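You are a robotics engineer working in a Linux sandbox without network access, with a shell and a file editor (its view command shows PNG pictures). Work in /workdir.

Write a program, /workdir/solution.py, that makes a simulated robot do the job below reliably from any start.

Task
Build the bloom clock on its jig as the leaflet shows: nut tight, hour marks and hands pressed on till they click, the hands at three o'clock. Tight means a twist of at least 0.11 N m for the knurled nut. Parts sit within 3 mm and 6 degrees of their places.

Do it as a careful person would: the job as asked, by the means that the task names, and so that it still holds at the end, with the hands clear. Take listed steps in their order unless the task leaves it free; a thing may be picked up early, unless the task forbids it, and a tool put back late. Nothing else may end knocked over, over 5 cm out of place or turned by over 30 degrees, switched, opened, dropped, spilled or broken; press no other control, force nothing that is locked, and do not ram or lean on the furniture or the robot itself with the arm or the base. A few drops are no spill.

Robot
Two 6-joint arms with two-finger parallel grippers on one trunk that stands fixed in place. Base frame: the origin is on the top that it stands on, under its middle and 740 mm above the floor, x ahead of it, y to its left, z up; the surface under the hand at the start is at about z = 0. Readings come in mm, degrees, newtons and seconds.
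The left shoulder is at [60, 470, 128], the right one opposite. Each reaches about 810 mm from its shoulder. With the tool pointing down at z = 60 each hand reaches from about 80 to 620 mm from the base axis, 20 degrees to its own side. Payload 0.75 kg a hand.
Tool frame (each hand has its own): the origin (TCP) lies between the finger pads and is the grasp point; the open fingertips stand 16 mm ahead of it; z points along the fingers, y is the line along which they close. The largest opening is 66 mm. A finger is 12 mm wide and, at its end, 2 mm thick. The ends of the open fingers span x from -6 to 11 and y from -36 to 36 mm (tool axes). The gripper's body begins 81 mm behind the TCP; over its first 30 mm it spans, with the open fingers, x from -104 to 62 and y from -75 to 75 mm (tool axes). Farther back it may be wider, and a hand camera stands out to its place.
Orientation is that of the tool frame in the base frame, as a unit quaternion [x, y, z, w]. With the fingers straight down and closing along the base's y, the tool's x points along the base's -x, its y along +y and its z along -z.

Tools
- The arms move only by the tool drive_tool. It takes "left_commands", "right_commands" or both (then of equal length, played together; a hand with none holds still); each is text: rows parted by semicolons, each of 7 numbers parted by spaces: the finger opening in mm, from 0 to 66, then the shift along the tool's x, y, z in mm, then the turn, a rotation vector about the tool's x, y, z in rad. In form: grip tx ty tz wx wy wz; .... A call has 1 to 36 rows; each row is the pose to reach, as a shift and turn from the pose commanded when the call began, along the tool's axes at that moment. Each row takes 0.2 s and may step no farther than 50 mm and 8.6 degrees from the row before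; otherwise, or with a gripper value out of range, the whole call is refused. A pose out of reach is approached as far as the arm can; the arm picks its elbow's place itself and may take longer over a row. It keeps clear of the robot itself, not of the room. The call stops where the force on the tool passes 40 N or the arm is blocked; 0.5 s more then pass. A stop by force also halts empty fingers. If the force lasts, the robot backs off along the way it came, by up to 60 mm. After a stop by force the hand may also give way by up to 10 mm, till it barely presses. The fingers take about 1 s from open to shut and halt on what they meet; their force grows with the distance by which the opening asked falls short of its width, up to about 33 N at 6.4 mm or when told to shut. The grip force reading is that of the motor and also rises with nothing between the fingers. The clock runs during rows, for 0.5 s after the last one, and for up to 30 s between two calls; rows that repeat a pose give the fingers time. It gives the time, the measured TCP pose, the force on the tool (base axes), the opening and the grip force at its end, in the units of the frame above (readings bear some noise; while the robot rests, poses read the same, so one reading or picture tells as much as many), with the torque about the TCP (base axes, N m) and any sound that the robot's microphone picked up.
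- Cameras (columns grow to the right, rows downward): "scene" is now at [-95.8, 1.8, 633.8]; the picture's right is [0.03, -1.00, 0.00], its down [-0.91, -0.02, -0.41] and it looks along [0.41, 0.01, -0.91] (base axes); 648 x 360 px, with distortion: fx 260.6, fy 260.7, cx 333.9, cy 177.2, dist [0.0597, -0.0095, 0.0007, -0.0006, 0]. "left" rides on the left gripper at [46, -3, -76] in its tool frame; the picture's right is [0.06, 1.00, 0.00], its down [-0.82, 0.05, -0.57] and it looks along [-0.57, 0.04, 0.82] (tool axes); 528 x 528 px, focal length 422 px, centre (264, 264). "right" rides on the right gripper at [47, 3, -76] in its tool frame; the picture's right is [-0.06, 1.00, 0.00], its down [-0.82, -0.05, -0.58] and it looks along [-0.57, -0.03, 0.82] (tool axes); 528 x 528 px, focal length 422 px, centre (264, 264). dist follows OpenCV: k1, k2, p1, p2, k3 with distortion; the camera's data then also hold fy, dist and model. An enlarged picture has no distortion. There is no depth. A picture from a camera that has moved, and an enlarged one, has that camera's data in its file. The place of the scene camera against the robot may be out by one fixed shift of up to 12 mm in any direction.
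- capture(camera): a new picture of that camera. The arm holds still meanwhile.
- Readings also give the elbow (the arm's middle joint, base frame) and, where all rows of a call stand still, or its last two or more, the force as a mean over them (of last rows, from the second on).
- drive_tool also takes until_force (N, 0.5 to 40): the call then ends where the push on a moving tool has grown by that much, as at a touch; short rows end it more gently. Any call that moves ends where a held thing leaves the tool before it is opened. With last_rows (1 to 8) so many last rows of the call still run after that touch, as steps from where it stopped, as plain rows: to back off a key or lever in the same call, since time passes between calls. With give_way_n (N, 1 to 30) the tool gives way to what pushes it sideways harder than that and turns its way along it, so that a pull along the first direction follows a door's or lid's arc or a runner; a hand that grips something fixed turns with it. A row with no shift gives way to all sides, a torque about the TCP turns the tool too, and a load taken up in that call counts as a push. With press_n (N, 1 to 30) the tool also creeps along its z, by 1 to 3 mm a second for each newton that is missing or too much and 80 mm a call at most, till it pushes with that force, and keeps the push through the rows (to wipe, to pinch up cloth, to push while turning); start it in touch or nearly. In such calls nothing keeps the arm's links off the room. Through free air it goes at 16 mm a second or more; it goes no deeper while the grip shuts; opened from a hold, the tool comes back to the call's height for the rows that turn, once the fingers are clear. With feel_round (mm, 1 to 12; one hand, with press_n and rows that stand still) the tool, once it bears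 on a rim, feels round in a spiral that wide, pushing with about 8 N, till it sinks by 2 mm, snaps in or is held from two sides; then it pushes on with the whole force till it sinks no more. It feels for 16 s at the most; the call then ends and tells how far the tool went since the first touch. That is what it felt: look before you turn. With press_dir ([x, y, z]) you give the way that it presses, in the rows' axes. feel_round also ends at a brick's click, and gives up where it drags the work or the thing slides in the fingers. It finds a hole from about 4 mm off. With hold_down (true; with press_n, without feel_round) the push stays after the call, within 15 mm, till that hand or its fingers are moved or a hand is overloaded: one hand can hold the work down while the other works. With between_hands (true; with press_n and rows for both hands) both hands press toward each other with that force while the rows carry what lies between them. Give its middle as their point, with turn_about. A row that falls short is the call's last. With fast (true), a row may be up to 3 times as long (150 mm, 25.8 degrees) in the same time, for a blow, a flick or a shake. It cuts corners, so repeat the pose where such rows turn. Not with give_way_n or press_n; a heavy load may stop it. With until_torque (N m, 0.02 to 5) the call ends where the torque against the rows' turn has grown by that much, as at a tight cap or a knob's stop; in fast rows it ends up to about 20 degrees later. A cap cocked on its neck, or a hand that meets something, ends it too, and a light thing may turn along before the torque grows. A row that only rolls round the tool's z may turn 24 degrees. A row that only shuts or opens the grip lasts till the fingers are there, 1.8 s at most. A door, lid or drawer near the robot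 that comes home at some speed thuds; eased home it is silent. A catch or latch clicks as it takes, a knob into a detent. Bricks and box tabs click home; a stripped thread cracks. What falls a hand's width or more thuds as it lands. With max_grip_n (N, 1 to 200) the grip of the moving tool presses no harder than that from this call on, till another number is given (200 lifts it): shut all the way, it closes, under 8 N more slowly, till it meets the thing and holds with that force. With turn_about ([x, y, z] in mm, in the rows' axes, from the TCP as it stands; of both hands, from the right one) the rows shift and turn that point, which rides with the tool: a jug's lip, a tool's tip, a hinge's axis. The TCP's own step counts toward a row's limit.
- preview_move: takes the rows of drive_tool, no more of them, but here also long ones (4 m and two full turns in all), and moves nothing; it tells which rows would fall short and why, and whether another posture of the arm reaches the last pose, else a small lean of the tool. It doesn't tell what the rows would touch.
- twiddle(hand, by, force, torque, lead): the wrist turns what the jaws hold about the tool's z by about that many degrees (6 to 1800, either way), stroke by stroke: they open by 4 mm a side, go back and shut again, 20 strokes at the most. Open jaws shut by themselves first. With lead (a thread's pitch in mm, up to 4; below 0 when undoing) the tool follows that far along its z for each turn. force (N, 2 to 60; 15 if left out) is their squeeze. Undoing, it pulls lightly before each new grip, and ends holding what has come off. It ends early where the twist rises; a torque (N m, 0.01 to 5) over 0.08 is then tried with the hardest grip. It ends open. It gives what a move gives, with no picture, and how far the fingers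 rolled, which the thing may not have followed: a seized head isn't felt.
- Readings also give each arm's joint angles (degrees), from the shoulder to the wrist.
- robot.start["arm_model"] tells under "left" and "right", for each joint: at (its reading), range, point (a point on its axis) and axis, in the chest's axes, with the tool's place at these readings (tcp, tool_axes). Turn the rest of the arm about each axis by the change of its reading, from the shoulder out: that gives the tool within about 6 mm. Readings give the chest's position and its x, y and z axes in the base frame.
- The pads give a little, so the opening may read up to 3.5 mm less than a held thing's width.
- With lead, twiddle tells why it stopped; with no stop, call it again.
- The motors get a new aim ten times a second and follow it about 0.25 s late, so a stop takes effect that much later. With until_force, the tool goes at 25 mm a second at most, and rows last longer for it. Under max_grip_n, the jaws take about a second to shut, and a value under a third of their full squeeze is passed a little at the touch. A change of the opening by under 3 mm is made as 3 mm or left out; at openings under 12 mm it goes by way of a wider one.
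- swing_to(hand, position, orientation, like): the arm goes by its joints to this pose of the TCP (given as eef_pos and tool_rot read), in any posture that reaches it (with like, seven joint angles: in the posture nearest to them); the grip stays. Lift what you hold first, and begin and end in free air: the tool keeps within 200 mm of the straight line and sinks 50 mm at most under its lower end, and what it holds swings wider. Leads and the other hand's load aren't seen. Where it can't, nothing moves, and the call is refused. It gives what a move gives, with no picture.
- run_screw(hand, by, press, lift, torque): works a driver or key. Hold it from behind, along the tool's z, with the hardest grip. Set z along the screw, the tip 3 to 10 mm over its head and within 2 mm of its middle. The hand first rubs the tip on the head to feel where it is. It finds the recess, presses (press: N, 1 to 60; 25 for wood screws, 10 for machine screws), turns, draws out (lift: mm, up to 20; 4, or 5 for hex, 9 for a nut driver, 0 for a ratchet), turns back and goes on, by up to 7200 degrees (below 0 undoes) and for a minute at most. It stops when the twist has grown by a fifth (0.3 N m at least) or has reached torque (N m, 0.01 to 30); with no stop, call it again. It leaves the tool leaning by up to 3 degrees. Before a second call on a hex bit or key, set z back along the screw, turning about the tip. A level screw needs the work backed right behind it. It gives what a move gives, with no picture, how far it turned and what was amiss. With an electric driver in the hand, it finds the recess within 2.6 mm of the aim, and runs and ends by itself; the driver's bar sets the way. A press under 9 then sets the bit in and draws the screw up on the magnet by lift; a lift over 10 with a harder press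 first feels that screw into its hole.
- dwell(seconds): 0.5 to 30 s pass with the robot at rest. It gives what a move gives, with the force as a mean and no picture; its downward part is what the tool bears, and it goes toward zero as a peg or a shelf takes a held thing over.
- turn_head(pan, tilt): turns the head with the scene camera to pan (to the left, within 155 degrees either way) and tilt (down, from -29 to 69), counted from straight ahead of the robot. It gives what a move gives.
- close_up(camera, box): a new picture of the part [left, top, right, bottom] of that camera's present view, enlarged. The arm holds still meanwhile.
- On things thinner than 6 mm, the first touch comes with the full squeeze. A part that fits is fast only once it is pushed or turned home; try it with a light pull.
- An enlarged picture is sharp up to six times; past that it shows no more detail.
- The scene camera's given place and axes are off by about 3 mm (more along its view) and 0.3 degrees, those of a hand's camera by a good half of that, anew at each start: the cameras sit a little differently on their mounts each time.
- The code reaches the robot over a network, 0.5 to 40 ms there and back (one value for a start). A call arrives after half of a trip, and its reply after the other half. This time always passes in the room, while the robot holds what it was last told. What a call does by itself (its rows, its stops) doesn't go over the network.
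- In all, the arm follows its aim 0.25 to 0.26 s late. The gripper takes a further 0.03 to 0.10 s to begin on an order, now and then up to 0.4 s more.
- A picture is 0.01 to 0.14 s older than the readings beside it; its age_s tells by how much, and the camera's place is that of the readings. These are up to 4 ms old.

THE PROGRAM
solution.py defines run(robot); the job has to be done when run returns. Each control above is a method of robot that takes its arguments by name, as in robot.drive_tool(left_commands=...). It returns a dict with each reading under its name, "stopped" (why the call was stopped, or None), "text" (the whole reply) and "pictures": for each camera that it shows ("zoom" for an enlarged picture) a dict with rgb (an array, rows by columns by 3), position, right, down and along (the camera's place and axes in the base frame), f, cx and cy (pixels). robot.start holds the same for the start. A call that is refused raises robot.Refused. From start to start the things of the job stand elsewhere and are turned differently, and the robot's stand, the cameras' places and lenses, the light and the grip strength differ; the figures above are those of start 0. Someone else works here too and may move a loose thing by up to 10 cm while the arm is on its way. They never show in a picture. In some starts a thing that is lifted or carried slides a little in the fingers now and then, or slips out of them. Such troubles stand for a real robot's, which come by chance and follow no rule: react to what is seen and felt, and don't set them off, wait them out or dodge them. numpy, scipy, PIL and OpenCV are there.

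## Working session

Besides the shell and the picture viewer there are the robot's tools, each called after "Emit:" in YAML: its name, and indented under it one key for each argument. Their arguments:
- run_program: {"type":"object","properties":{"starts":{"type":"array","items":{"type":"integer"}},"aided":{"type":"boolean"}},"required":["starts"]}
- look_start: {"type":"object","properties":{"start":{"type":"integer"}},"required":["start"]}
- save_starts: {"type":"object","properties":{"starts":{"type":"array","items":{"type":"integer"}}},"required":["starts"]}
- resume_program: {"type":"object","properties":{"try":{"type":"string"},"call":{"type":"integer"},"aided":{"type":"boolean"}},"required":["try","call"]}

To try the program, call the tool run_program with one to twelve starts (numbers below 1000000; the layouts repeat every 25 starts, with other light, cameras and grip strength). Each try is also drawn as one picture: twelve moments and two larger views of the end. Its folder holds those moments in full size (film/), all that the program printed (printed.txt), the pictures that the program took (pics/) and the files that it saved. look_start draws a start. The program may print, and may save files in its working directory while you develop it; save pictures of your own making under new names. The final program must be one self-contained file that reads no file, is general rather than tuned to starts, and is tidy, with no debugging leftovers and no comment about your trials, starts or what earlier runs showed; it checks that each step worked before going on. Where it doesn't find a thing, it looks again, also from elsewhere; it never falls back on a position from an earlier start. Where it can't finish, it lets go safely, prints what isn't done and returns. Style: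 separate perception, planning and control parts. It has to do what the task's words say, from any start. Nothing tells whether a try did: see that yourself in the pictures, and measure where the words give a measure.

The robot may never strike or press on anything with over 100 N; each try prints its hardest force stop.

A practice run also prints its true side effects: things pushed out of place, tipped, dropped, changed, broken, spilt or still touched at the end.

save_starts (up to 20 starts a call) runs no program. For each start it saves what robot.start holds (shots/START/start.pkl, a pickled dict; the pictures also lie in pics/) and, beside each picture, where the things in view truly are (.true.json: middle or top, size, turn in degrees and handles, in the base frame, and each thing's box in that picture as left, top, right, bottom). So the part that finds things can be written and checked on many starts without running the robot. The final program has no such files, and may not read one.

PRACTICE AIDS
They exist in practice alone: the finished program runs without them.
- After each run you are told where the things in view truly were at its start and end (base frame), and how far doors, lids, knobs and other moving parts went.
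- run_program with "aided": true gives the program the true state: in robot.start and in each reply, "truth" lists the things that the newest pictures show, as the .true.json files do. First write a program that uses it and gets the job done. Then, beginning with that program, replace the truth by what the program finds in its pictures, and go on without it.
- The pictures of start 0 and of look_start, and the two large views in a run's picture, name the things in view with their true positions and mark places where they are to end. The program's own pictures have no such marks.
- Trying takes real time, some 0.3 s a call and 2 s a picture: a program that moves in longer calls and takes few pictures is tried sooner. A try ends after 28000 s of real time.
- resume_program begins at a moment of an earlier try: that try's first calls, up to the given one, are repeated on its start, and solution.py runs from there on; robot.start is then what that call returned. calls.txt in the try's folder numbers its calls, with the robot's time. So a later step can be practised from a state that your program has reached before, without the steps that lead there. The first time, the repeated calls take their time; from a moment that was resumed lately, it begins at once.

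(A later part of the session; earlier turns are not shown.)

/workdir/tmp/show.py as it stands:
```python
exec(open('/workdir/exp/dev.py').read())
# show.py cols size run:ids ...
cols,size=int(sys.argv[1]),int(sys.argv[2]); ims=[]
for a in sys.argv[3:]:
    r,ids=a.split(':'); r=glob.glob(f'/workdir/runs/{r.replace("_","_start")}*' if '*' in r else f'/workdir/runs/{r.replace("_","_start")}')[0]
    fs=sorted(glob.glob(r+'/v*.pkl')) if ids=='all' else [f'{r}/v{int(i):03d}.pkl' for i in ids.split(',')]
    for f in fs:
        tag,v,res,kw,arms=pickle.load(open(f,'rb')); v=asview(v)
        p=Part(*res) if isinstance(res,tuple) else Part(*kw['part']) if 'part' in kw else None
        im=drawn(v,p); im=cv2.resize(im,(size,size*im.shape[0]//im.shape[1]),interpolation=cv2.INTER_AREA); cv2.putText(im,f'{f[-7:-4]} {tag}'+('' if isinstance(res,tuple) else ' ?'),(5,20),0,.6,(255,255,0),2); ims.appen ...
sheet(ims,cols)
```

```bash
cd /workdir; cat src/m_arm.py src/c_geometry.py | head -420
```

```text
# ======================================================================================
# Control: one arm
# ======================================================================================

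class Link:
    """Passes calls on to the robot, and counts the clicks that it hears."""

    def __init__(self, robot):
        self.robot, self.start, self.clicks = robot, robot.start, 0

    def call(self, name, **arguments):
        try:
            reply = getattr(self.robot, name)(**arguments)
        except self.robot.Refused as refusal:
            raise Trouble(f"the robot refused a call: {refusal}") from None
        self.clicks += any("heard" in line and ("snap" in line or "click" in line) for line in reply["text"].splitlines())
        return reply


class Arm:
    """Drives one arm in true coordinates, allowing for its joints' offsets, sag, friction and softness."""

    STIFFNESS = np.array([2.9, 4.6, 6.0, 0.95, 2.15, 0.25])  # N m for each degree that a joint trails its aim
    SAG = np.array([0, 1.67, 0.81, 4.25, 1.17, 0])  # degrees for each metre of lever
    FRICTION = np.array([0.13, 0.41, 0.39, 0.15, 0.21, 0.14])  # degrees that a moving joint trails by
    LOAD_FRICTION = np.array([0, 0.84, 0, 0, 0, 0])  # and so many more for each metre of lever

    def __init__(self, link, side):
        self.link, self.side = link, side
        self.stated_base = self.base = pose(SHOULDER[side])
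        self.offsets = np.zeros(6)
        self.take(link.start)
        self.aim = self.read.copy()
        self.grip = WIDE_OPEN
        self.sticking = np.zeros((2, 6))  # degrees by which each joint has turned out to stick beyond that, either way

    def take(self, reply):
        self.reply = reply
        self.stated = pose(reply[self.side + "_eef_pos"], Rotation.from_quat(reply[self.side + "_tool_rot"]).as_matrix())
        self.read = joints_for(self.stated_base, self.stated)
        self.opening = reply[self.side + "_opening"]

    @property
    def joints(self):
        return self.read + self.offsets

    @property
    def tool(self):
        return tool_pose(self.base, self.joints)

    def aim_for(self, joints, sense=0):
        """The aim that holds true joint angles, or that just brings each joint there in a sense (-1, 0 or 1)."""
        lever = levers(self.base, joints)
        return joints - self.offsets - self.SAG * lever + sense * (self.FRICTION + self.LOAD_FRICTION * np.abs(lever))

    def bias_for(self, joints, point, force):
        """What has to be added to the aim, in a posture, for a point of the tool frame to push with a force."""
        return joint_torques(self.base, joints, apply(tool_pose(self.base, joints), point), force) / self.STIFFNESS

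    def rates(self, point):
        """How a point that rides with the hand moves for a degree of each joint, one row for each."""
        points, axes = joint_axes(self.base, self.joints)
        return np.radians(np.cross(axes, point - points))

    def rows(self, aims):
        back, rows = inverse(tool_pose(self.stated_base, self.aim)), []
        for aim in aims:
            step = back @ tool_pose(self.stated_base, aim)
            rows.append(" ".join(f"{value:.6f}" for value in (self.grip, *step[:3, 3], *np.radians(turn_vector(step[:3, :3])))))
        return "; ".join(rows)

    def reaches(self, tool):
        """Whether the robot lets the hand come to a pose, with a little to spare; it may not, near the arm's own base."""
        if flat_distance(tool[:3, 3], self.base[:3, 3]) > 260:
            return True
        joints = joints_for(self.base, shifted(tool, 3 * unit((self.base - tool)[:3, 3] * [1, 1, 0]) - 2 * UP))
        aims = [*np.linspace(self.aim, self.aim_for(raised(self.base, joints, 200)), 6), self.aim_for(joints)]
        return f" {len(aims)} (row" not in self.link.call("preview_move", **{self.side + "_commands": self.rows(aims)})["text"]

    def drive(self, aims, **options):
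        drive_together({self: aims}, **options)

    def rest(self):
        """Makes the place where the arm is its aim, whatever it was told before."""
        self.aim = self.aim_for(self.joints)
        goal = tool_pose(self.stated_base, self.aim)
        self.take(self.link.call("swing_to", hand=self.side, position=goal[:3, 3].tolist(),
                                 orientation=Rotation.from_matrix(goal[:3, :3]).as_quat().tolist(),
                                 like=np.insert(self.aim * JOINT_SENSE[self.side], 2, 0).tolist()))

    def aims_through(self, postures, start=None):
        """Aims that bring the arm through postures, one for each row, and leave it at ease in the last."""
        steps = np.diff([self.joints if start is None else start, *postures], axis=0)
        aims = [self.aim_for(joints, np.clip(step / 0.01, -1, 1)) for joints, step in zip(postures, steps)]
        return aims + aims[-1:] + [self.aim_for(postures[-1])]

    def follow(self, way, stride=42.0):
        """Goes by its joints through some postures, starting and stopping gently at each."""
        postures = []
        for start, end in zip([self.joints, *way], way):
            length, turn = leg_size(self.base, start, end)
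            postures += [start + share * (end - start) for share in gentle_shares(max(length / stride, turn / 7.0))]
        self.drive(self.aims_through(postures))

    def slide(self, goal, stride=8.0):
        """Takes the tool straight to a pose."""
        self.drive(self.aims_through(plan_slide(self.base, self.tool, goal, stride)))

    def jog(self, change, point):
        """Turns some joints by a little and keeps the others still; learns from where a point of the tool frame gets to."""
        before, sense = apply(self.tool, point), np.sign(change)
        goal, turned = self.joints + change, np.flatnonzero(change)
        entries = (sense[turned] > 0).astype(int), turned
        urge = np.zeros(6)
        urge[turned] = sense[turned] * self.sticking[entries]
        self.drive([self.aim_for(goal, sense) + urge] * 2 + [self.aim_for(goal) + urge / 2])
        rates = self.rates(before)[turned]
        lacking = change[turned] - np.linalg.lstsq(rates.T, apply(self.tool, point) - before, rcond=None)[0]
        self.sticking[entries] = np.clip(self.sticking[entries] + 0.6 * sense[turned] * lacking, -0.1, 0.35)

    def settle(self, point, target, within, short, way=None):
        """Brings a point of the tool frame onto a line through a target, and between two distances short of it.

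        Unless another way is given, the line is that along which the shoulder alone moves the point.
        """
        middle, slack = np.mean(short), np.ptp(short) / 2
        for attempt in range(18):
            here = apply(self.tool, point)
            rates = self.rates(here)
            line = unit(rates[1] if way is None else way)
            along = (target - here) @ line - middle
            aside = target - here - (along + middle) * line
            ease = 1 + max(0, attempt - 5) / 10
            along *= abs(along) > slack * ease
            if np.linalg.norm(aside) < within * ease and not along:
                return
            if attempt == 8:
                self.rest()
                continue
            change = np.array([0, along / (rates[1] @ line), 0, 0, 0, 0])
            rates -= np.outer(rates @ line, line)
            self.jog(change + fewest_joints(rates, aside - change @ rates, 0.7 * within), point)
        raise Trouble("an arm does not come to rest where it should")

    def sink(self, depth):
        """Lowers the hand by the shoulder alone; it bears on what it meets with about 1 N for each mm that is left."""
        aims = [self.bearing_down(share * depth) for share in gentle_shares(depth / 3)]
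        self.drive(aims + aims[-1:])

    def shake(self, radius):
        """Takes the hand twice round a small level circle while it bears down lightly."""
        fine = np.array([1, 0, 0, 1, 1, 0])
        turns = circle(radius, 0, 8)[:, :2] @ np.linalg.pinv(self.rates(self.tool[:3, 3])[:, :2] * fine[:, None])
        urge = self.FRICTION * np.clip((turns - np.roll(turns, 1, 0)) / 0.01, -1, 1)
        self.drive(list(self.bearing_down(1.5) + turns + urge) * 2 + [self.bearing_down(1.5)])

    def bearing_down(self, depth):
        """The aim at which the hand follows by so many mm if what it bears on gives way."""
        shoulder = np.eye(6)[1]
        return self.aim_for(self.joints - depth / self.rates(self.tool[:3, 3])[1, 2] * shoulder, shoulder)

    def relax(self):
        self.drive([self.aim_for(self.joints)])

    def push(self, point, force, depth):
        """Pushes down with a point of the tool frame, ever harder up to a force, and eases off."""
        base, bias = self.bearing_down(depth), self.bias_for(self.joints, point, -force * UP)
        self.drive([base + share * bias for share in (0.2, 0.4, 0.6, 0.8, 1, 1, 1, 0.5, 0)])
        trace("push", None, None, force=force, F=self.reply[self.side + "_wrist_force"], p=apply(self.tool, point))

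    def roll_to(self, angle, **options):
        """Rolls the hand about its own axis, to an angle of the last joint."""
        count = int(abs(angle - self.aim[5]) / (12 if options else 22)) + 1
        self.drive([np.r_[self.aim[:5], value] for value in np.linspace(self.aim[5], angle, count + 1)[1:]], **options)

    def twist(self, torque):
        """Rolls on by small steps till the hand twists this hard; gives the hardest twist that it felt."""
        felt = 0.0
        for _ in range(40):
            self.drive([self.aim + max(torque - felt, 0.08) / self.STIFFNESS[5] * np.eye(6)[5]] * 3)
            felt = max(felt, -np.dot(self.reply[self.side + "_ft_torque"], self.tool[:3, 2]))
            trace("twist", None, None, q=self.joints[5], tq=self.reply[self.side + "_ft_torque"])
            if felt >= torque:
                break
        return felt

    def set_grip(self, opening, squeeze=200):
        self.grip = opening
        self.drive([self.aim] * 2, max_grip_n=squeeze)


def short_steps(aims):
    """The same aims for each arm, with more between them wherever a row would be too long."""
    lines = {arm: np.array([arm.aim, *rows]) for arm, rows in aims.items()}
    sizes = []
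    for arm, line in lines.items():
        tools = [tool_pose(arm.stated_base, aim) for aim in line]
        steps = [inverse(before) @ after for before, after in zip(tools, tools[1:])]
        turns = np.where(np.abs(np.diff(line[:, :5], axis=0)).max(1) < 1e-9, 23.0, 8.2)
        sizes.append([max(np.linalg.norm(step[:3, 3]) / 48, np.linalg.norm(turn_vector(step[:3, :3])) / most) for step, most in zip(steps, turns)])
    counts = np.max(sizes, 0).astype(int) + 1
    return {arm: [aim for before, after, count in zip(line, line[1:], counts) for aim in np.linspace(before, after, count + 1)[1:]]
            for arm, line in lines.items()}


def drive_together(aims, **options):
    """Sends joint aims, one for each row, to one arm or to both."""
    aims = short_steps(aims)
    link, count = next((arm.link, len(rows)) for arm, rows in aims.items())
    for first in range(0, count, 36):
        parts = {arm: rows[first:first + 36] for arm, rows in aims.items()}
        reply = link.call("drive_tool", **{arm.side + "_commands": arm.rows(rows) for arm, rows in parts.items()}, **options)
        for arm, rows in parts.items():
            arm.take(reply)
            arm.aim = np.array(rows[-1])
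        if reply["stopped"] or "out of reach" in reply["text"]:
            for arm in aims:
                arm.rest()
        if reply["stopped"]:
            raise Stopped(f"an arm was stopped: {reply['stopped']}")

# ======================================================================================
# Geometry and arm kinematics
# ======================================================================================

UP = np.array([0.0, 0.0, 1.0])
TOOL_DOWN = np.diag([-1.0, 1.0, -1.0])


class Trouble(Exception):
    """A step did not work out."""


class Stopped(Trouble):
    """An arm was stopped on its way."""


def rot_x(degrees):
    c, s = np.cos(np.radians(degrees)), np.sin(np.radians(degrees))
    return np.array([[1, 0, 0], [0, c, -s], [0, s, c]])


def rot_y(degrees):
    c, s = np.cos(np.radians(degrees)), np.sin(np.radians(degrees))
    return np.array([[c, 0, s], [0, 1, 0], [-s, 0, c]])


def rot_z(degrees):
    c, s = np.cos(np.radians(degrees)), np.sin(np.radians(degrees))
    return np.array([[c, -s, 0], [s, c, 0], [0, 0, 1]])


def pose(position=(0, 0, 0), rotation=None):
    matrix = np.eye(4)
    matrix[:3, 3] = position
    if rotation is not None:
        matrix[:3, :3] = rotation
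    return matrix


def inverse(frame):
    return pose(-frame[:3, 3] @ frame[:3, :3], frame[:3, :3].T)


def apply(frame, points):
    return np.asarray(points, float) @ frame[:3, :3].T + frame[:3, 3]


def shifted(frame, shift):
    return pose(frame[:3, 3] + shift, frame[:3, :3])


def nudge(vector):
    """The pose given by three shifts and a rotation vector in degrees."""
    return pose(vector[:3], cv2.Rodrigues(np.radians(np.asarray(vector[3:], float)))[0])


def turn_vector(rotation):
    return np.degrees(Rotation.from_matrix(rotation).as_rotvec())


def unit(vector):
    return vector / np.maximum(np.linalg.norm(vector, axis=-1, keepdims=True), 1e-9)


def wrap(degrees, period=360.0):
    return (degrees + period / 2) % period - period / 2


def heading(vector):
    return np.degrees(np.arctan2(vector[1], vector[0]))


def angle_between(a, b):
    return np.degrees(np.arccos(np.clip(unit(np.asarray(a, float)) @ unit(np.asarray(b, float)), -1, 1)))


def swing_onto(a, b):
    """The least rotation that takes direction a to direction b."""
    return nudge(np.r_[0, 0, 0, unit(np.cross(a, b)) * angle_between(a, b)])[:3, :3]


def flat_distance(a, b):
    return float(np.hypot(a[0] - b[0], a[1] - b[1]))


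def circle(radius, height=0.0, count=48):
    angles = np.arange(count) * 2 * np.pi / count
    return np.c_[radius * np.cos(angles), radius * np.sin(angles), np.full(count, height)]


def box_corners(low, high):
    return np.array(list(product(*zip(low, high))), float)


def middle_of(part):
    return apply(part.frame, GRIPS[part.kind].middle * UP)


def tilt_of(frame):
    return angle_between(frame[:3, 2], UP)


def levelled(part):
    """A round part's frame, turned about its axis so that its y is level; other parts stay as they are."""
    if part.kind not in ROUND:
        return part
    return Part(part.kind, pose(part.frame[:3, 3], rot_z(heading(part.frame[:3, 2])) @ rot_y(tilt_of(part.frame))))


def family(kind):
    return kind.split()[-1]


def same_part(one, other):
    return family(one.kind) == family(other.kind) and flat_distance(middle_of(one), middle_of(other)) < 8


def backed(tool, distance):
    return tool @ pose([0, 0, -distance])


def blend(start, end, share):
    """The pose that lies this share of the straight way from start to end."""
    turn = turn_vector(start[:3, :3].T @ end[:3, :3])
    return shifted(start @ nudge(np.r_[0, 0, 0, turn * share]), (end[:3, 3] - start[:3, 3]) * share)


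def arm_chain(base, joints):
    """Elbow, wrist and tool pose for six joint angles; an arm's base is the fixed frame at its shoulder."""
    waist = base[:3, :3] @ rot_z(joints[0])
    elbow = base[:3, 3] + waist @ rot_y(joints[1]) @ UPPER_ARM
    forearm = waist @ rot_y(joints[1] + joints[2])
    wrist = elbow + FOREARM * forearm[:, 2]
    tool = forearm @ rot_z(joints[3]) @ rot_y(joints[4]) @ rot_z(joints[5])
    return elbow, wrist, pose(wrist + WRIST_TO_TCP * tool[:, 2], tool)


def tool_pose(base, joints):
    return arm_chain(base, joints)[2]


def joints_for(base, tool):
    """The joint angles, elbow up and wrist bent down, that reach a tool pose; None if it is too far away."""
    tool = inverse(base) @ tool
    wrist = tool[:3, 3] - WRIST_TO_TCP * tool[:3, 2]
    upper, span = np.linalg.norm(UPPER_ARM), np.linalg.norm(wrist)
    if not abs(upper - FOREARM) < span < upper + FOREARM:
        return None
    crank = np.degrees(np.arctan2(UPPER_ARM[0], UPPER_ARM[2]))
    at_shoulder = np.degrees(np.arccos((upper ** 2 + span ** 2 - FOREARM ** 2) / (2 * upper * span)))
    at_elbow = np.degrees(np.arccos((upper ** 2 + FOREARM ** 2 - span ** 2) / (2 * upper * FOREARM)))
    arm = [heading(wrist), angle_between(wrist, UP) - at_shoulder - crank, 180 - at_elbow + crank]
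    hand = (rot_z(arm[0]) @ rot_y(arm[1] + arm[2])).T @ tool[:3, :3]
    return np.array(arm + [heading(hand[:, 2]), angle_between(hand[:, 2], UP), heading([-hand[2, 0], hand[2, 1]])])


def joint_axes(base, joints):
    """A point on each joint's axis, and each axis."""
    elbow, wrist, tool = arm_chain(base, joints)
    waist = base[:3, :3] @ rot_z(joints[0])
    forearm = waist @ rot_y(joints[1] + joints[2]) @ rot_z(joints[3])
    points = np.array([base[:3, 3], base[:3, 3], elbow, wrist, wrist, wrist])
    return points, np.array([waist[:, 2], waist[:, 1], waist[:, 1], forearm[:, 2], forearm[:, 1], tool[:3, 2]])


def joint_torques(base, joints, point, force):
    """What a force at a point of the hand does to each joint, in N m."""
    points, axes = joint_axes(base, joints)
    return (np.cross(point - points, force) * axes).sum(1) / 1000


def levers(base, joints):
    """How far, in metres, the weight of the forearm and hand lies from each joint, as that joint feels it."""
    elbow, wrist, tool = arm_chain(base, joints)
    at_hand = joint_torques(base, joints, wrist + 100 * tool[:3, 2], -UP)
    return at_hand + joint_torques(base, joints, (elbow + wrist) / 2, -UP) * [0, 1, 1, 0, 0, 0]


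def tool_turn(yaw, pitch=0.0):
    """Fingers down, the camera looking toward a heading; a pitch over 0 raises the camera's side."""
    return rot_z(yaw) @ TOOL_DOWN @ rot_y(pitch)
```

```bash
cd /workdir; for s in 14 15 16 17 18 19; do echo "=== $s"; grep -h "DROP\|TROUBLE\|FAILED" runs/044_start$s/trace.txt | cut -c1-150; done | head -150
```

```text
=== 14
  7 t=148 DROP at=[353.75 -50.7  139.29] step=movement
  8 t=149 TROUBLE why=test drop
126 t=748 DROP at=[292.5  -41.43 103.74] step=large mark 1
127 t=750 TROUBLE why=test drop
201 t=1014 DROP at=[ 347.08 -168.39  147.5 ] step=small mark 2
202 t=1016 TROUBLE why=test drop
245 t=1193 DROP at=[299.33  -7.79 176.98] step=small mark 5
246 t=1194 TROUBLE why=test drop
265 t=1269 DROP at=[300.    -9.26 105.66] step=small mark 6
266 t=1270 TROUBLE why=test drop
286 t=1344 DROP at=[ 305.28 -166.78  133.31] step=small mark 7
287 t=1345 TROUBLE why=test drop
330 t=1538 DROP at=[ 304.31 -217.83  157.21] step=hour hand
331 t=1539 TROUBLE why=test drop
353 t=1646 TROUBLE why=no hour hand can be taken
374 t=1750 TROUBLE why=no hour hand can be taken
397 t=1864 TROUBLE why=no hour hand can be taken
398 t=1864 FAILED
=== 15
  7 t=141 DROP at=[ 253.26 -233.68  153.01] step=movement
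  8 t=142 TROUBLE why=test drop
 49 t=299 DROP at=[286.36 -88.04 143.97] step=nut
 50 t=300 TROUBLE why=test drop
 71 t=405 TROUBLE why=no nut can be taken
 92 t=508 TROUBLE why=no nut can be taken
110 t=573 TROUBLE why=the nut does not lie in its place
111 t=576 FAILED
113 t=582 TROUBLE why=the nut is not to be seen on its thread
115 t=587 TROUBLE why=the nut is not to be seen on its thread
117 t=592 TROUBLE why=the nut is not to be seen on its thread
119 t=596 TROUBLE why=the nut is not to be seen on its thread
120 t=599 FAILED
123 t=616 TROUBLE why=the nut is not to be seen on its thread
126 t=635 TROUBLE why=the nut is not to be seen on its thread
129 t=654 TROUBLE why=the nut is not to be seen on its thread
132 t=674 TROUBLE why=the nut is not to be seen on its thread
133 t=676 FAILED
141 t=761 DROP at=[ 397.75 -279.57  134.94] step=large mark 1
142 t=762 TROUBLE why=test drop
183 t=908 TROUBLE why=the large mark is no longer where it was
190 t=940 DROP at=[405.39 -63.4  145.75] step=large mark 4
191 t=941 TROUBLE why=test drop
245 t=1142 DROP at=[ 283.55 -156.65  212.81] step=small mark 3
246 t=1143 TROUBLE why=test drop
249 t=1155 TROUBLE why=there is no free way
266 t=1217 DROP at=[ 432.53 -221.04  177.31] step=small mark 4
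267 t=1218 TROUBLE why=test drop
304 t=1322 TROUBLE why=there is no free way
306 t=1322 TROUBLE why=there is no free way
308 t=1322 TROUBLE why=there is no free way
310 t=1322 TROUBLE why=there is no free way
311 t=1322 FAILED
313 t=1322 TROUBLE why=there is no free way
315 t=1322 TROUBLE why=there is no free way
317 t=1322 TROUBLE why=there is no free way
319 t=1322 TROUBLE why=there is no free way
320 t=1322 FAILED
342 t=1448 DROP at=[330.14 -86.21 149.31] step=minute hand
343 t=1449 TROUBLE why=test drop
366 t=1556 TROUBLE why=no minute hand can be taken
391 t=1666 TROUBLE why=no minute hand can be taken
418 t=1784 TROUBLE why=no minute hand can be taken
419 t=1784 FAILED
=== 16
  7 t=156 DROP at=[324.87 -51.97 124.31] step=movement
  8 t=158 TROUBLE why=test drop
 28 t=254 DROP at=[ 378.02 -186.72  146.41] step=washer
 29 t=255 TROUBLE why=test drop
 54 t=373 TROUBLE why=no washer can be taken
 79 t=488 TROUBLE why=no washer can be taken
104 t=604 TROUBLE why=no washer can be taken
105 t=604 FAILED
119 t=678 TROUBLE why=the nut is not between the fingers
126 t=703 DROP at=[ 265.27 -175.61  173.99] step=nut
127 t=705 TROUBLE why=test drop
228 t=1279 DROP at=[296.85 -92.63 137.69] step=large mark 2
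229 t=1281 TROUBLE why=test drop
281 t=1473 TROUBLE why=there is no free way
294 t=1547 TROUBLE why=there is no free way
296 t=1560 TROUBLE why=there is no free way
298 t=1560 TROUBLE why=there is no free way
299 t=1560 FAILED
352 t=1736 DROP at=[ 325.32 -104.85  155.54] step=small mark 5
353 t=1737 TROUBLE why=test drop
420 t=2024 DROP at=[396.65 -97.71 162.63] step=small mark 8
421 t=2025 TROUBLE why=test drop
438 t=2116 TROUBLE why=no small mark can be taken
455 t=2207 TROUBLE why=no small mark can be taken
472 t=2297 TROUBLE why=no small mark can be taken
473 t=2297 FAILED
497 t=2386 DROP at=[286.31 -48.78 148.45] step=minute hand
498 t=2388 TROUBLE why=test drop
=== 17
116 t=669 DROP at=[389.45 -12.61 156.2 ] step=large mark 4
117 t=670 TROUBLE why=test drop
170 t=898 DROP at=[259.52 -79.78 124.29] step=small mark 2
171 t=900 TROUBLE why=test drop
261 t=1267 TROUBLE why=there is no free way
262 t=1270 TROUBLE why=there is no free way
263 t=1273 TROUBLE why=there is no free way
270 t=1306 DROP at=[ 167.86 -107.69  131.24] step=small mark 8
271 t=1308 TROUBLE why=test drop
272 t=1311 FAILED
279 t=1342 DROP at=[251.48 -69.95 136.75] step=hour hand
280 t=1343 TROUBLE why=test drop
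302 t=1432 DROP at=[ 348.76 -244.73  114.23] step=minute hand
303 t=1434 TROUBLE why=test drop
=== 18
 18 t=186 DROP at=[ 401.48 -357.1   134.05] step=washer
 19 t=188 TROUBLE why=test drop
 48 t=309 TROUBLE why=no washer can be taken
 77 t=430 TROUBLE why=no washer can be taken
106 t=551 TROUBLE why=no washer can be taken
107 t=554 FAILED
122 t=632 DROP at=[359.24 -45.28 124.64] step=nut
123 t=633 TROUBLE why=test drop
250 t=1284 DROP at=[ 402.33 -109.55  125.33] step=small mark 1
251 t=1285 TROUBLE why=test drop
274 t=1363 DROP at=[ 365.14 -175.82  136.65] step=small mark 2
275 t=1365 TROUBLE why=test drop
319 t=1498 DROP at=[ 380.5  -273.12  144.97] step=small mark 5
320 t=1500 TROUBLE why=test drop
406 t=1861 DROP at=[ 338.5  -114.82  132.06] step=hour hand
407 t=1862 TROUBLE why=test drop
435 t=1988 TROUBLE why=no hour hand can be taken
462 t=2109 TROUBLE why=no hour hand can be taken
489 t=2232 TROUBLE why=no hour hand can be taken
490 t=2232 FAILED
=== 19
 10 t=140 DROP at=[308.75 -41.86 136.62] step=movement
 11 t=141 TROUBLE why=test drop
 18 t=162 TROUBLE why=there is no free way
 31 t=218 DROP at=[ 360.51 -357.06  131.52] step=washer
 32 t=220 TROUBLE why=test drop
 61 t=342 DROP at=[320.04 -45.71 128.1 ] step=nut
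 62 t=343 TROUBLE why=test drop
122 t=666 DROP at=[ 386.22 -248.3   135.11] step=large mark 2
123 t=667 TROUBLE why=test drop
245 t=1082 DROP at=[279.84  15.17 105.97] step=small mark 7
246 t=1083 TROUBLE why=test drop
273 t=1214 DROP at=[271.47 -31.91 134.6 ] step=small mark 8
274 t=1215 TROUBLE why=test drop
293 t=1289 DROP at=[ 373.31 -274.77  129.92] step=hour hand
294 t=1290 TROUBLE why=test drop
314 t=1396 TROUBLE why=no hour hand can be taken
333 t=1496 TROUBLE why=no hour hand can be taken
352 t=1595 TROUBLE why=no hour hand can be taken
353 t=1595 FAILED
359 t=1625 DROP at=[303.61 -42.15 126.49] step=minute hand
```

```bash
cd /workdir; p(){ awk -v a=$2 -v b=$3 '($1+0>=a && $1+0<=b) || ($1=="==" && last>=a && last<=b) {print} {if($1!="==") last=$1+0}' runs/044_start$1/trace.txt | cut -c1-210; echo; }; p 19 10 22; p 17 255 271;  p 16 274 299; p 15 245 253; p 15 296 306
```

```text
 10 t=140 DROP at=[308.75 -41.86 136.62] step=movement
 11 t=141 TROUBLE why=test drop
 12 t=148 survey n=[8. 4. 1. 1. 1. 1. 1.] board=[ 354.56 -285.68   -0.1 ]
 13 t=153 examine movement [233.13  78.25   0.  ] tilt 0.0 [(0.97, 'mo', 0), (0.97, 'mo', 0), (0.97, 'mo', 0), (0.98, 'mo', 0), ('free', 0.98, 0.98, (-0.2))] d=[-1.    2.13  0.  ] [ 0.    0.   -0.61]
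 14 t=155 hover movement [233.11  78.28   0.  ] tilt 0.0 [(0.98, 'mo', 0)] d=[-0.01  0.03  0.  ] [ 0.    0.   -0.03] lean=18.02 pitch=18.0
 15 t=159 settle ok=1.0 secs=1.1 miss=[ 0.21  0.24 -0.07]
 16 t=160 gripped opening=6.2 off=[ 0.07  0.08 -0.31]
 17 t=162 held movement [232.89  77.8   24.91] tilt 0.4 [0.88, 0.88, 0.88] d=[-0.15  0.18  0.25] [ 0.41  0.05 -0.11]
 18 t=162 TROUBLE why=there is no free way
 19 t=169 held movement [232.98  76.72  67.07] tilt 0.6 [0.8, 0.8, 0.8] d=[-0.05 -0.03  0.07] [ 0.01  0.11 -0.  ]
 20 t=177 held movement [313.42 -53.62  63.42] tilt 0.2 [0.8, 0.8, 0.8] d=[-0.02 -0.01 -0.02] [-0.1   0.08  0.01]
 21 t=187 settle ok=1.0 secs=4.4 miss=[-0.34 -0.14 -0.62]
 22 t=189 sunk off=[-0.5  -0.87  2.62]

255 t=1217 awkward p=[256.07 -83.37  79.01] axis=[ 0.  0. -1.]
256 t=1236 hover small mark [255.36 -81.26  79.01] tilt 180.0 [(0.78, 'sm', 180)] d=[-0.7   2.12 -0.  ] [0. 0. 0.] lean=34.93 pitch=145.0
257 t=1242 settle ok=1.0 secs=4.6 miss=[ 0.1  -0.01  0.06]
258 t=1244 gripped opening=11.3 off=[ 0.23 -0.11 -0.29]
259 t=1246 held small mark [255.78 -81.39 102.47] tilt 177.0 [0.96, 0.96, 0.96] d=[ 0.12 -0.1  -2.89] [-0.48  2.75 -0.  ]
260 t=1260 held small mark [ 121.43 -149.74   24.84] tilt 89.7 [0.92, 0.92, 0.92] d=[ 0.93  0.15 -0.19] [ 0.39 -0.42  0.  ]
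261 t=1267 TROUBLE why=there is no free way
262 t=1270 TROUBLE why=there is no free way
263 t=1273 TROUBLE why=there is no free way
264 t=1280 survey n=[1. 0. 0. 0. 1. 1. 0.] board=[ 357.18 -286.57   -0.02]
265 t=1286 examine small mark [ 117.55 -150.34    6.5 ] tilt 90.2 [(0.97, 'sm', 90), (0.58, 'sm', 96), (0.97, 'sm', 90), (0.42, 'sm', 91), ('free', 0.97, 0.97, (-0.2))] d=[-8.18 -0.58  6.5 ] [-0.82 90.2   0.81]
266 t=1291 hover small mark [ 117.48 -150.57    6.5 ] tilt 90.4 [(1.0, 'sm', 90)] d=[-0.07 -0.22  0.  ] [ 0.05  0.15 -0.  ] lean=35.27 pitch=55.0
267 t=1298 settle ok=1.0 secs=4.6 miss=[ 0.37  0.07 -0.11]
268 t=1299 gripped opening=11.3 off=[-0.34  0.06 -0.01]
269 t=1302 held small mark [ 117.81 -150.18   33.27] tilt 90.4 [0.98, 0.98, 0.98] d=[-0.06  0.02 -0.25] [-0.06 -0.11 -0.  ]
270 t=1306 DROP at=[ 167.86 -107.69  131.24] step=small mark 8
271 t=1308 TROUBLE why=test drop

274 t=1443 examine small mark [ 219.58 -151.51    0.  ] tilt 0.0 [(0.97, 'sm', 0), (0.7, 'sm', 86), (0.56, 'sm', 85), (0.6, 'sm', 99), ('free', 0.97, 0.96, (-0.8))] d=[-0.22 -0.01  0.  ] [0. 0. 0.]
275 t=1447 examine NONE small mark [ 348.56 -160.47    0.  ] [(0.4, 'sm', 41), (0.35, 'sm', 39), (0.33, 'sm', 41), (0.36, 'sm', 41), ('free', 0.4, 0.41, (3.9))]
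276 t=1451 examine NONE small mark [ 348.56 -160.47    0.  ] [(0.36, 'sm', 42), (0.31, 'la', 42), (0.43, 'sm', 41), (0.46, 'sm', 40), ('free', 0.46, 0.46, (-0.1))]
277 t=1465 hover large mark [ 242.63 -180.48   14.  ] tilt 180.0 [(0.96, 'la', 180)] d=[ 0.02  0.36 -0.  ] [0. 0. 0.] lean=45.06 pitch=135.0
278 t=1469 settle ok=1.0 secs=2.3 miss=[-0.06  0.53 -0.31]
279 t=1471 gripped opening=17.8 off=[ 0.06  0.26 -0.65]
280 t=1473 held large mark [ 243.35 -180.54   40.81] tilt 179.7 [0.88, 0.88, 0.88] d=[-0.17 -0.05  0.04] [0.27 0.18 0.  ]
281 t=1473 TROUBLE why=there is no free way
282 t=1485 held large mark [ 242.37 -180.42   84.27] tilt 179.5 [0.99, 0.99, 0.99] d=[ 0.   -0.01 -0.  ] [-0.03 -0.08 -0.  ]
283 t=1493 held large mark [ 360.8  -429.07   29.4 ] tilt 90.3 [1.0, 1.0, 1.0] d=[0.   0.   0.06] [ 0.02 -0.11 -0.  ]
284 t=1504 survey n=[8. 0. 1. 0. 1. 1. 0.] board=[ 354.02 -288.38   -1.86]
285 t=1508 examine large mark [ 376.98 -435.64    9.5 ] tilt 90.0 [(1.0, 'la', 90), (0.69, 'la', 96), (0.57, 'la', 98), (0.48, 'la', 89), ('free', 1.0, 1.0, (-0.3))] d=[8.11 0.41 9.5 ] [ 126.81    1.13 -126.72]
286 t=1508 awkward p=[ 376.98 -435.64    9.5 ] axis=[-1.   -0.02 -0.  ]
287 t=1518 hover large mark [ 377.25 -435.66    9.5 ] tilt 90.2 [(0.98, 'la', 90)] d=[ 0.28 -0.02  0.  ] [-0.    0.13  0.  ] lean=0.22 pitch=90.0
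288 t=1522 settle ok=1.0 secs=2.2 miss=[-0.03 -0.09  0.31]
289 t=1524 gripped opening=17.8 off=[0.   0.09 0.09]
290 t=1526 held large mark [ 375.93 -436.27   36.44] tilt 89.9 [0.99, 0.99, 0.99] d=[0.16 0.05 0.02] [-0.19 -0.07 -0.  ]
291 t=1531 held large mark [ 177.11 -149.52   28.69] tilt 89.8 [0.99, 0.99, 0.99] d=[ 0.   -0.01  0.02] [-0.05 -0.   -0.  ]
292 t=1542 survey n=[8. 0. 1. 0. 1. 1. 0.] board=[ 354.22 -288.38   -1.91]
293 t=1547 examine large mark [ 160.77 -152.73    9.5 ] tilt 90.1 [(1.0, 'la', 90), (0.55, 'sm', 93), (0.65, 'sm', 42), (0.61, 'sm', 44), ('free', 1.0, 1.0, (-0.2))] d=[6.71 0.1  9.5 ] [ 127.33    0.15 -127.1 ]
294 t=1547 TROUBLE why=there is no free way
295 t=1560 survey n=[7. 1. 1. 0. 1. 1. 0.] board=[ 354.19 -288.38   -1.91]
296 t=1560 TROUBLE why=there is no free way
297 t=1560 survey n=[7. 1. 1. 0. 1. 1. 0.] board=[ 354.17 -288.4    -1.93]
298 t=1560 TROUBLE why=there is no free way
299 t=1560 FAILED

245 t=1142 DROP at=[ 283.55 -156.65  212.81] step=small mark 3
246 t=1143 TROUBLE why=test drop
247 t=1150 survey n=[6. 0. 0. 0. 1. 1. 0.] board=[ 356.38 -278.72    2.78]
248 t=1155 examine small mark [  66.7  -158.04    6.5 ] tilt 90.3 [(1.0, 'sm', 90), (0.37, 'sm', 94), (0.34, 'sm', 94), (1.0, 'sm', 92), ('free', 1.0, 1.0, (-0.3))] d=[ 8.61 -1.24  6.5 ] [-127.16    1.02  126.4
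249 t=1155 TROUBLE why=there is no free way
250 t=1167 survey n=[6. 0. 0. 0. 1. 1. 0.] board=[ 356.51 -278.73    2.79]
251 t=1171 hover small mark [ 322.43 -316.08    7.  ] tilt 0.0 [(0.99, 'sm', 0)] d=[ 0.46 -0.77  0.  ] [0. 0. 0.] lean=0.02 pitch=0.0
252 t=1176 settle ok=1.0 secs=3.4 miss=[-0.15 -0.34 -0.06]
253 t=1177 gripped opening=11.3 off=[-0.05  0.21 -0.07]

296 t=1301 held small mark [ 461.15 -181.65   26.94] tilt 0.3 [1.0, 1.0, 1.0] d=[-0.06  0.35  0.48] [0.04 0.26 0.  ]
297 t=1305 held small mark [280.56  13.88  78.94] tilt 0.3 [0.98, 0.98, 0.98] d=[ 0.04 -0.04 -1.05] [-0.25 -0.18 -0.  ]
298 t=1305 hole hour=8.0 d=[-1.12 -0.92 -0.14] pitch=10.16
299 t=1309 settle ok=1.0 secs=2.2 miss=[ 0.09  0.16 -1.27]
300 t=1311 sunk off=[-0.4  -0.94  1.13]
301 t=1313 push force=10.0 F=[-1.1  0.4  6.8] p=[271.73   1.67  60.06]
302 t=1313 pushed off=[-0.3  -0.54  0.23] clicks=1.0
== checkpoint small mark 6 call 1098 t=1318.3
303 t=1322 survey n=[2. 0. 0. 0. 1. 1. 0.] board=[ 355.68 -278.66    2.99]
304 t=1322 TROUBLE why=there is no free way
305 t=1322 survey n=[2. 0. 0. 0. 1. 1. 0.] board=[ 355.71 -278.68    3.06]
306 t=1322 TROUBLE why=there is no free way
```

```bash
cd /workdir; p(){ awk -v a=$2 -v b=$3 '($1+0>=a && $1+0<=b) {print}' runs/044_start$1/trace.txt | grep -v search | cut -c1-230; echo; }; p 14 330 353; p 15 342 366; p 18 406 435; p 19 293 314; p 19 359 385; p 16 497 520; p 17 279 312
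```

```text
330 t=1538 DROP at=[ 304.31 -217.83  157.21] step=hour hand
331 t=1539 TROUBLE why=test drop
332 t=1545 survey n=[0. 0. 0. 0. 1. 1. 0.] board=[ 399.86 -283.84   -0.  ]
333 t=1549 examine NONE hour hand [ 306.27 -227.17    0.  ] [(0.32, 'ho', 0), (0.32, 'ho', 0), (0.32, 'mi', 0), (0.32, 'ho', 0), ('free', 0.32, 0.32, (-0.6))]
334 t=1552 examine NONE hour hand [ 306.27 -227.17    0.  ] [(0.35, 'ho', 0), (0.33, 'ho', 0), (0.34, 'ho', 0), (0.31, 'ho', 0), ('free', 0.35, 0.35, (6.8))]
335 t=1556 examine minute hand [ 227.07 -454.67    0.  ] tilt 0.0 [(0.95, 'mi', 0), (0.95, 'mi', 0), (0.94, 'mi', 0), (0.95, 'mi', 0), ('free', 0.95, 0.94, (-1.3))] d=[ 0.06 -0.3   0.  ] [ 0.    0.   -0.64]
343 t=1597 examine NONE hour hand [ 304.   -227.68    0.  ] [(0.29, 'mi', 0), (0.3, 'ho', 0), (0.3, 'ho', 0), (0.29, 'ho', 0), ('free', 0.3, 0.32, (-1.6))]
344 t=1601 examine NONE hour hand [ 304.   -227.68    0.  ] [(0.34, 'ho', 0), (0.31, 'ho', 0), (0.33, 'ho', 0), (0.29, 'mi', 0), ('free', 0.34, 0.32, (5.4))]
353 t=1646 TROUBLE why=no hour hand can be taken

342 t=1448 DROP at=[330.14 -86.21 149.31] step=minute hand
343 t=1449 TROUBLE why=test drop
344 t=1457 survey n=[2. 0. 0. 0. 1. 0. 0.] board=[ 355.71 -278.74    3.06]
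345 t=1461 examine NONE hour hand [ 327.58 -188.67    0.  ] [(0.35, 'mi', 0), (0.33, 'mi', 0), (0.35, 'mi', 0), (0.34, 'ho', 0), ('free', 0.34, 0.44, (9.3))]
346 t=1464 examine NONE hour hand [ 327.58 -188.67    0.  ] [(0.45, 'mi', 0), (0.44, 'mi', 0), (0.45, 'mi', 0), (0.38, 'ho', 0), ('free', 0.45, 0.54, (7.4))]
349 t=1477 examine NONE minute hand [ 318.36 -184.24    0.  ] [(0.39, 'mi', 0), (0.4, 'mi', 0), (0.4, 'mi', 0), (0.39, 'mi', 0), ('free', 0.4, 0.4, (7.1))]
350 t=1480 examine NONE minute hand [ 318.36 -184.24    0.  ] [(0.48, 'mi', 0), (0.47, 'mi', 0), (0.48, 'mi', 0), (0.47, 'mi', 0), ('free', 0.48, 0.61, (7.8))]
352 t=1490 examine NONE minute hand [ 313.99 -184.54    0.  ] [(0.41, 'mi', 0), (0.45, 'mi', 0), (0.33, 'mi', 0), (0.43, 'mi', 0), ('free', 0.45, 0.42, (9.1))]
353 t=1493 examine NONE minute hand [ 313.99 -184.54    0.  ] [(0.57, 'mi', 0), (0.56, 'mi', 0), (0.56, 'mi', 0), (0.53, 'mi', 0), ('free', 0.57, 0.68, (9.2))]
366 t=1556 TROUBLE why=no minute hand can be taken

406 t=1861 DROP at=[ 338.5  -114.82  132.06] step=hour hand
407 t=1862 TROUBLE why=test drop
408 t=1870 survey n=[0. 0. 1. 0. 1. 1. 0.] board=[ 394.67 -285.97   -0.48]
409 t=1874 examine NONE hour hand [ 306.64 -230.77    0.  ] [(0.49, 'ho', 0), (0.5, 'ho', 0), (0.44, 'mi', 0), (0.4, 'mi', 0), ('free', 0.5, 0.54, (-0.9))]
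410 t=1877 examine NONE hour hand [ 306.64 -230.77    0.  ] [(0.46, 'ho', 0), (0.46, 'ho', 0), (0.46, 'ho', 0), (0.44, 'ho', 0), ('free', 0.46, 0.51, (-2.4))]
411 t=1880 examine minute hand [ 208.08 -413.72    0.  ] tilt 0.0 [(0.96, 'mi', 0), (0.96, 'mi', 0), (0.96, 'mi', 0), (0.96, 'mi', 0), ('free', 0.96, 0.96, (-0.4))] d=[-0.24  0.6   0.  ] [0.   0.   0.66]
414 t=1893 examine NONE hour hand [ 314.43 -226.14    0.  ] [(0.17, 'ho', 0), (0.13, 'ho', 0), (0.15, 'ho', 0), (0.11, 'ho', 0), ('free', 0.17, 0.17, (-5.2))]
415 t=1896 examine NONE hour hand [ 314.43 -226.14    0.  ] [(0.15, 'ho', 0), (0.16, 'ho', 0), (0.08, 'ho', 0), (0.15, 'ho', 0), ('free', 0.16, 0.15, (2.9))]
417 t=1909 examine NONE hour hand [ 302.94 -230.54    0.  ] [(0.49, 'ho', 0), (0.49, 'ho', 0), (0.48, 'ho', 0), (0.49, 'ho', 0), ('free', 0.49, 0.5, (-0.8))]
418 t=1912 examine NONE hour hand [ 302.94 -230.54    0.  ] [(0.46, 'ho', 0), (0.45, 'ho', 0), (0.45, 'ho', 0), (0.4, 'mi', 0), ('free', 0.46, 0.5, (-2.6))]
420 t=1919 examine NONE hour hand [ 312.19 -225.98    0.  ] [(0.42, 'ho', 0), (0.43, 'ho', 0), (0.44, 'ho', 0), (0.48, 'ho', 0), ('free', 0.48, 0.54, (5.3))]
421 t=1922 examine NONE hour hand [ 312.19 -225.98    0.  ] [(0.31, 'ho', 0), (0.51, 'ho', 0), (0.46, 'ho', 0), (0.28, 'ho', 0), ('free', 0.51, 0.47, (0.3))]
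426 t=1946 examine NONE hour hand [ 299.36 -233.16    0.  ] [(0.52, 'ho', 0), (0.46, 'mi', 0), (0.45, 'mi', 0), (0.44, 'ho', 0), ('free', 0.52, 0.55, (-1.5))]
427 t=1950 examine NONE hour hand [ 299.36 -233.16    0.  ] [(0.46, 'ho', 0), (0.46, 'ho', 0), (0.46, 'ho', 0), (0.46, 'ho', 0), ('free', 0.46, 0.48, (-2.2))]
435 t=1988 TROUBLE why=no hour hand can be taken

293 t=1289 DROP at=[ 373.31 -274.77  129.92] step=hour hand
294 t=1290 TROUBLE why=test drop
295 t=1296 survey n=[0. 0. 0. 0. 0. 1. 0.] board=[ 353.47 -285.92    0.18]
296 t=1302 examine minute hand [ 225.37 -363.27    0.  ] tilt 0.0 [(0.99, 'mi', 0), (0.99, 'mi', 0), (0.99, 'mi', 0), (0.67, 'ho', 0), ('free', 0.99, 0.97, (-1.5))] d=[0.58 0.22 0.  ] [ 0.    0.   -0.56]
301 t=1325 examine NONE hour hand [ 363.61 -341.15   12.  ] [(0.38, 'ho', 0), (0.37, 'ho', 0), (0.35, 'mi', 0), (0.35, 'mi', 0), ('free', 0.38, 0.37, (3.8))]
302 t=1328 examine NONE hour hand [ 363.61 -341.15   12.  ] [(0.25, 'ho', 0), (0.27, 'ho', 0), (0.25, 'ho', 0), (0.25, 'ho', 0), ('free', 0.27, 0.27, (-0.9))]
314 t=1396 TROUBLE why=no hour hand can be taken

359 t=1625 DROP at=[303.61 -42.15 126.49] step=minute hand
360 t=1626 TROUBLE why=test drop
361 t=1635 survey n=[0. 0. 0. 0. 0. 0. 0.] board=[ 353.5  -285.91    0.2 ]
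364 t=1647 examine NONE minute hand [305.19 -33.    65.02] [(0.35, 'mi', 0), (0.3, 'ho', 0), (0.34, 'mi', 0), (0.35, 'ho', 0), ('free', 0.35, 0.42, (-4.4))]
365 t=1649 examine NONE minute hand [305.19 -33.    65.02] [(0.62, 'mi', 0), (0.61, 'mi', 0), (0.6, 'mi', 0), (0.63, 'mi', 0), ('free', 0.63, 0.63, (-2.3))]
368 t=1665 examine NONE hour hand [ 363.47 -340.73   12.  ] [(0.38, 'ho', 0), (0.4, 'mi', 0), (0.39, 'mi', 0), (0.39, 'ho', 0), ('free', 0.4, 0.4, (1.9))]
369 t=1668 examine NONE hour hand [ 363.47 -340.73   12.  ] [(0.27, 'ho', 0), (0.28, 'ho', 0), (0.27, 'ho', 0), (0.27, 'ho', 0), ('free', 0.28, 0.25, (3.0))]
381 t=1735 TROUBLE why=no minute hand can be taken
382 t=1740 survey n=[0. 0. 0. 0. 0. 0. 0.] board=[ 353.47 -285.9     0.16]
385 t=1752 examine NONE minute hand [305.33 -33.06  65.02] [(0.38, 'mi', 0), (0.38, 'mi', 0), (0.35, 'ho', 0), (0.35, 'ho', 0), ('free', 0.38, 0.4, (-3.5))]

497 t=2386 DROP at=[286.31 -48.78 148.45] step=minute hand
498 t=2388 TROUBLE why=test drop
499 t=2397 survey n=[0. 1. 1. 0. 1. 0. 0.] board=[ 353.6  -289.     -1.81]
500 t=2402 examine NONE hour hand [282.67 -11.43  64.95] [(0.52, 'ho', 0), (0.57, 'mi', 0), (0.51, 'ho', 0), (0.47, 'ho', 0), ('free', 0.57, 0.54, (4.0))]
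501 t=2405 examine NONE hour hand [282.67 -11.43  64.95] [(0.39, 'ho', 0), (0.38, 'ho', 0), (0.31, 'mi', 0), (0.28, 'mi', 0), ('free', 0.39, 0.36, (0.3))]
504 t=2416 examine NONE hour hand [280.88 -11.83  64.95] [(0.65, 'mi', 0), (0.64, 'mi', 0), (0.65, 'mi', 0), (0.57, 'mi', 0), ('free', 0.65, 0.65, (0.9))]
505 t=2419 examine NONE hour hand [280.88 -11.83  64.95] [(0.64, 'mi', 0), (0.63, 'mi', 0), (0.64, 'mi', 0), (0.64, 'mi', 0), ('free', 0.64, 0.67, (2.9))]
511 t=2448 examine NONE hour hand [281.76 -11.32  64.95] [(0.63, 'mi', 0), (0.61, 'mi', 0), (0.62, 'mi', 0), (0.48, 'ho', 0), ('free', 0.63, 0.61, (2.5))]
512 t=2451 examine NONE hour hand [281.76 -11.32  64.95] [(0.43, 'mi', 0), (0.37, 'ho', 0), (0.44, 'ho', 0), (0.41, 'ho', 0), ('free', 0.44, 0.5, (2.6))]
514 t=2462 examine NONE hour hand [280.09 -11.83  64.95] [(0.65, 'mi', 0), (0.63, 'mi', 0), (0.65, 'mi', 0), (0.63, 'mi', 0), ('free', 0.65, 0.6, (1.2))]
515 t=2465 examine minute hand [280.38 -10.14  64.95] tilt 0.0 [(0.69, 'mi', 0), (0.67, 'mi', 0), (0.66, 'mi', 0), (0.7, 'mi', 0), ('free', 0.7, 0.69, (3.3))] d=[0.28 1.69 0.  ] [ 0.    0.   -0.09]
516 t=2469 hover minute hand [279.35 -12.29  64.95] tilt 0.0 [(0.63, 'mi', 0)] d=[-1.03 -2.15  0.  ] [ 0.    0.   -3.25] lean=0.07 pitch=0.0
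517 t=2474 settle ok=1.0 secs=2.3 miss=[0.   0.23 0.68]
518 t=2475 gripped opening=12.9 off=[ 0.73 -0.22  0.47]
519 t=2477 held minute hand [284.26 -12.55  91.33] tilt 20.5 [0.44, 0.44, 1.0] d=[ 3.17 -1.21  1.78] [-16.75 -11.53 -18.1 ]
520 t=2484 held minute hand [298.31 -55.32 102.97] tilt 0.7 [1.0, 1.0, 1.0] d=[-0.1   0.11 -0.22] [-0.4  -0.4  -0.17]

279 t=1342 DROP at=[251.48 -69.95 136.75] step=hour hand
280 t=1343 TROUBLE why=test drop
281 t=1352 survey n=[1. 0. 0. 0. 1. 1. 0.] board=[ 357.18 -286.57   -0.01]
282 t=1357 examine hour hand [ 163.91 -143.88    0.  ] tilt 0.0 [(0.98, 'ho', 0), (0.98, 'ho', 0), (0.98, 'ho', 0), (0.98, 'ho', 0), ('free', 0.98, 0.98, (-0.3))] d=[-2.86  8.3   0.  ] [ 0.    0.   -0.94]
283 t=1359 hover hour hand [ 164.14 -144.31    0.  ] tilt 0.0 [(0.95, 'ho', 0)] d=[ 0.23 -0.43  0.  ] [0.   0.   0.03] lean=0.04 pitch=0.0
284 t=1372 settle ok=1.0 secs=11.0 miss=[-0.13  0.37 -0.39]
285 t=1374 gripped opening=12.9 off=[-0.22 -0.32 -0.61]
286 t=1376 held hour hand [ 164.29 -144.3    26.08] tilt 0.4 [1.0, 1.0, 1.0] d=[ 0.16 -0.31 -0.33] [ 0.29 -0.05 -0.61]
287 t=1380 held hour hand [322.17 -46.9  103.89] tilt 0.3 [0.96, 0.96, 0.96] d=[ 0.05 -0.02 -0.17] [ 0.2  -0.44 -0.13]
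288 t=1380 shaft movement [313.6  -62.54  40.  ] tilt 0.0 [0.96, 0.96, 0.96] d=[ 0.51 -0.61  0.  ] [0. 0. 0.] share=0.99
289 t=1386 settle ok=1.0 secs=3.4 miss=[-0.04 -0.75 -4.77]
290 t=1396 settle ok=1.0 secs=9.2 miss=[-0.33 -0.12 -4.26]
291 t=1398 sunk off=[-0.03 -0.22  4.95]
292 t=1400 sunk off=[ 0.   -0.04  0.35]
293 t=1400 held hour hand [313.61 -62.55  75.47] tilt 0.1 [0.93, 0.93, 0.93] d=[0.   0.04 0.12] [ 0.49  0.89 -0.03]
294 t=1402 push force=10.0 F=[-5.4 -6.8  3.1] p=[313.72 -62.72  74.1 ]
295 t=1402 pushed off=[ 0.12 -0.18 -0.9 ] clicks=1.0
296 t=1411 survey n=[1. 0. 0. 0. 0. 1. 0.] board=[ 357.17 -286.57   -0.02]
297 t=1415 examine minute hand [ 213.33 -441.25    0.  ] tilt 0.0 [(0.95, 'mi', 0), (0.95, 'mi', 0), (0.95, 'mi', 0), (0.95, 'mi', 0), ('free', 0.95, 0.96, (-0.5))] d=[ 0.58 -0.92  0.  ] [ 0.    0.   -0.71]
298 t=1421 hover minute hand [ 213.22 -441.22    0.  ] tilt 0.0 [(0.92, 'mi', 0)] d=[-0.1   0.03  0.  ] [ 0.    0.   -0.01] lean=10.01 pitch=10.0
299 t=1425 settle ok=1.0 secs=2.3 miss=[0.36 0.16 0.03]
300 t=1427 gripped opening=12.9 off=[0.15 0.42 0.04]
301 t=1429 held minute hand [ 213.34 -441.09   26.57] tilt 0.3 [0.94, 0.94, 0.94] d=[-0.06  0.16 -0.04] [-0.   -0.02  0.39]
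302 t=1432 DROP at=[ 348.76 -244.73  114.23] step=minute hand
303 t=1434 TROUBLE why=test drop
304 t=1440 survey n=[1. 0. 0. 0. 0. 1. 0.] board=[ 357.18 -286.57   -0.03]
305 t=1445 examine minute hand [ 337.87 -274.44   12.  ] tilt 0.0 [(0.98, 'mi', 0), (0.97, 'mi', 0), (0.98, 'mi', 0), (0.97, 'mi', 0), ('free', 0.98, 0.97, (-0.7))] d=[-0.79  0.17  0.  ] [ 0.    0.   -1.68]
306 t=1449 hover minute hand [ 337.63 -274.3    12.  ] tilt 0.0 [(0.96, 'mi', 0)] d=[-0.23  0.13  0.  ] [0.   0.   0.27] lean=0.33 pitch=0.0
307 t=1460 settle ok=1.0 secs=8.1 miss=[ 0.24 -0.08 -0.13]
308 t=1461 gripped opening=12.9 off=[-0.37  0.18 -0.1 ]
309 t=1463 held minute hand [ 336.4  -274.36   38.33] tilt 0.1 [1.0, 1.0, 1.0] d=[-0.03 -0.12 -0.62] [ 0.03 -0.4  -0.27]
310 t=1467 held minute hand [308.77 -45.89 103.91] tilt 0.1 [1.0, 1.0, 1.0] d=[-0.03  0.04 -0.19] [0.02 0.08 0.08]
311 t=1467 shaft movement [313.26 -63.12  40.  ] tilt 0.0 [1.0, 1.0, 1.0] d=[-0.34 -0.58  0.  ] [0. 0. 0.] share=0.97
312 t=1470 settle ok=1.0 secs=1.1 miss=[-0.19 -0.19 -1.24]
```

```bash
cd /workdir; python3 tmp/show.py 5 330 044_14:333,334 044_15:345,353 044_18:409,410,421 044_19:301,302,364,365 044_16:500,504,515 044_18:414
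```

```text
(no output)
```

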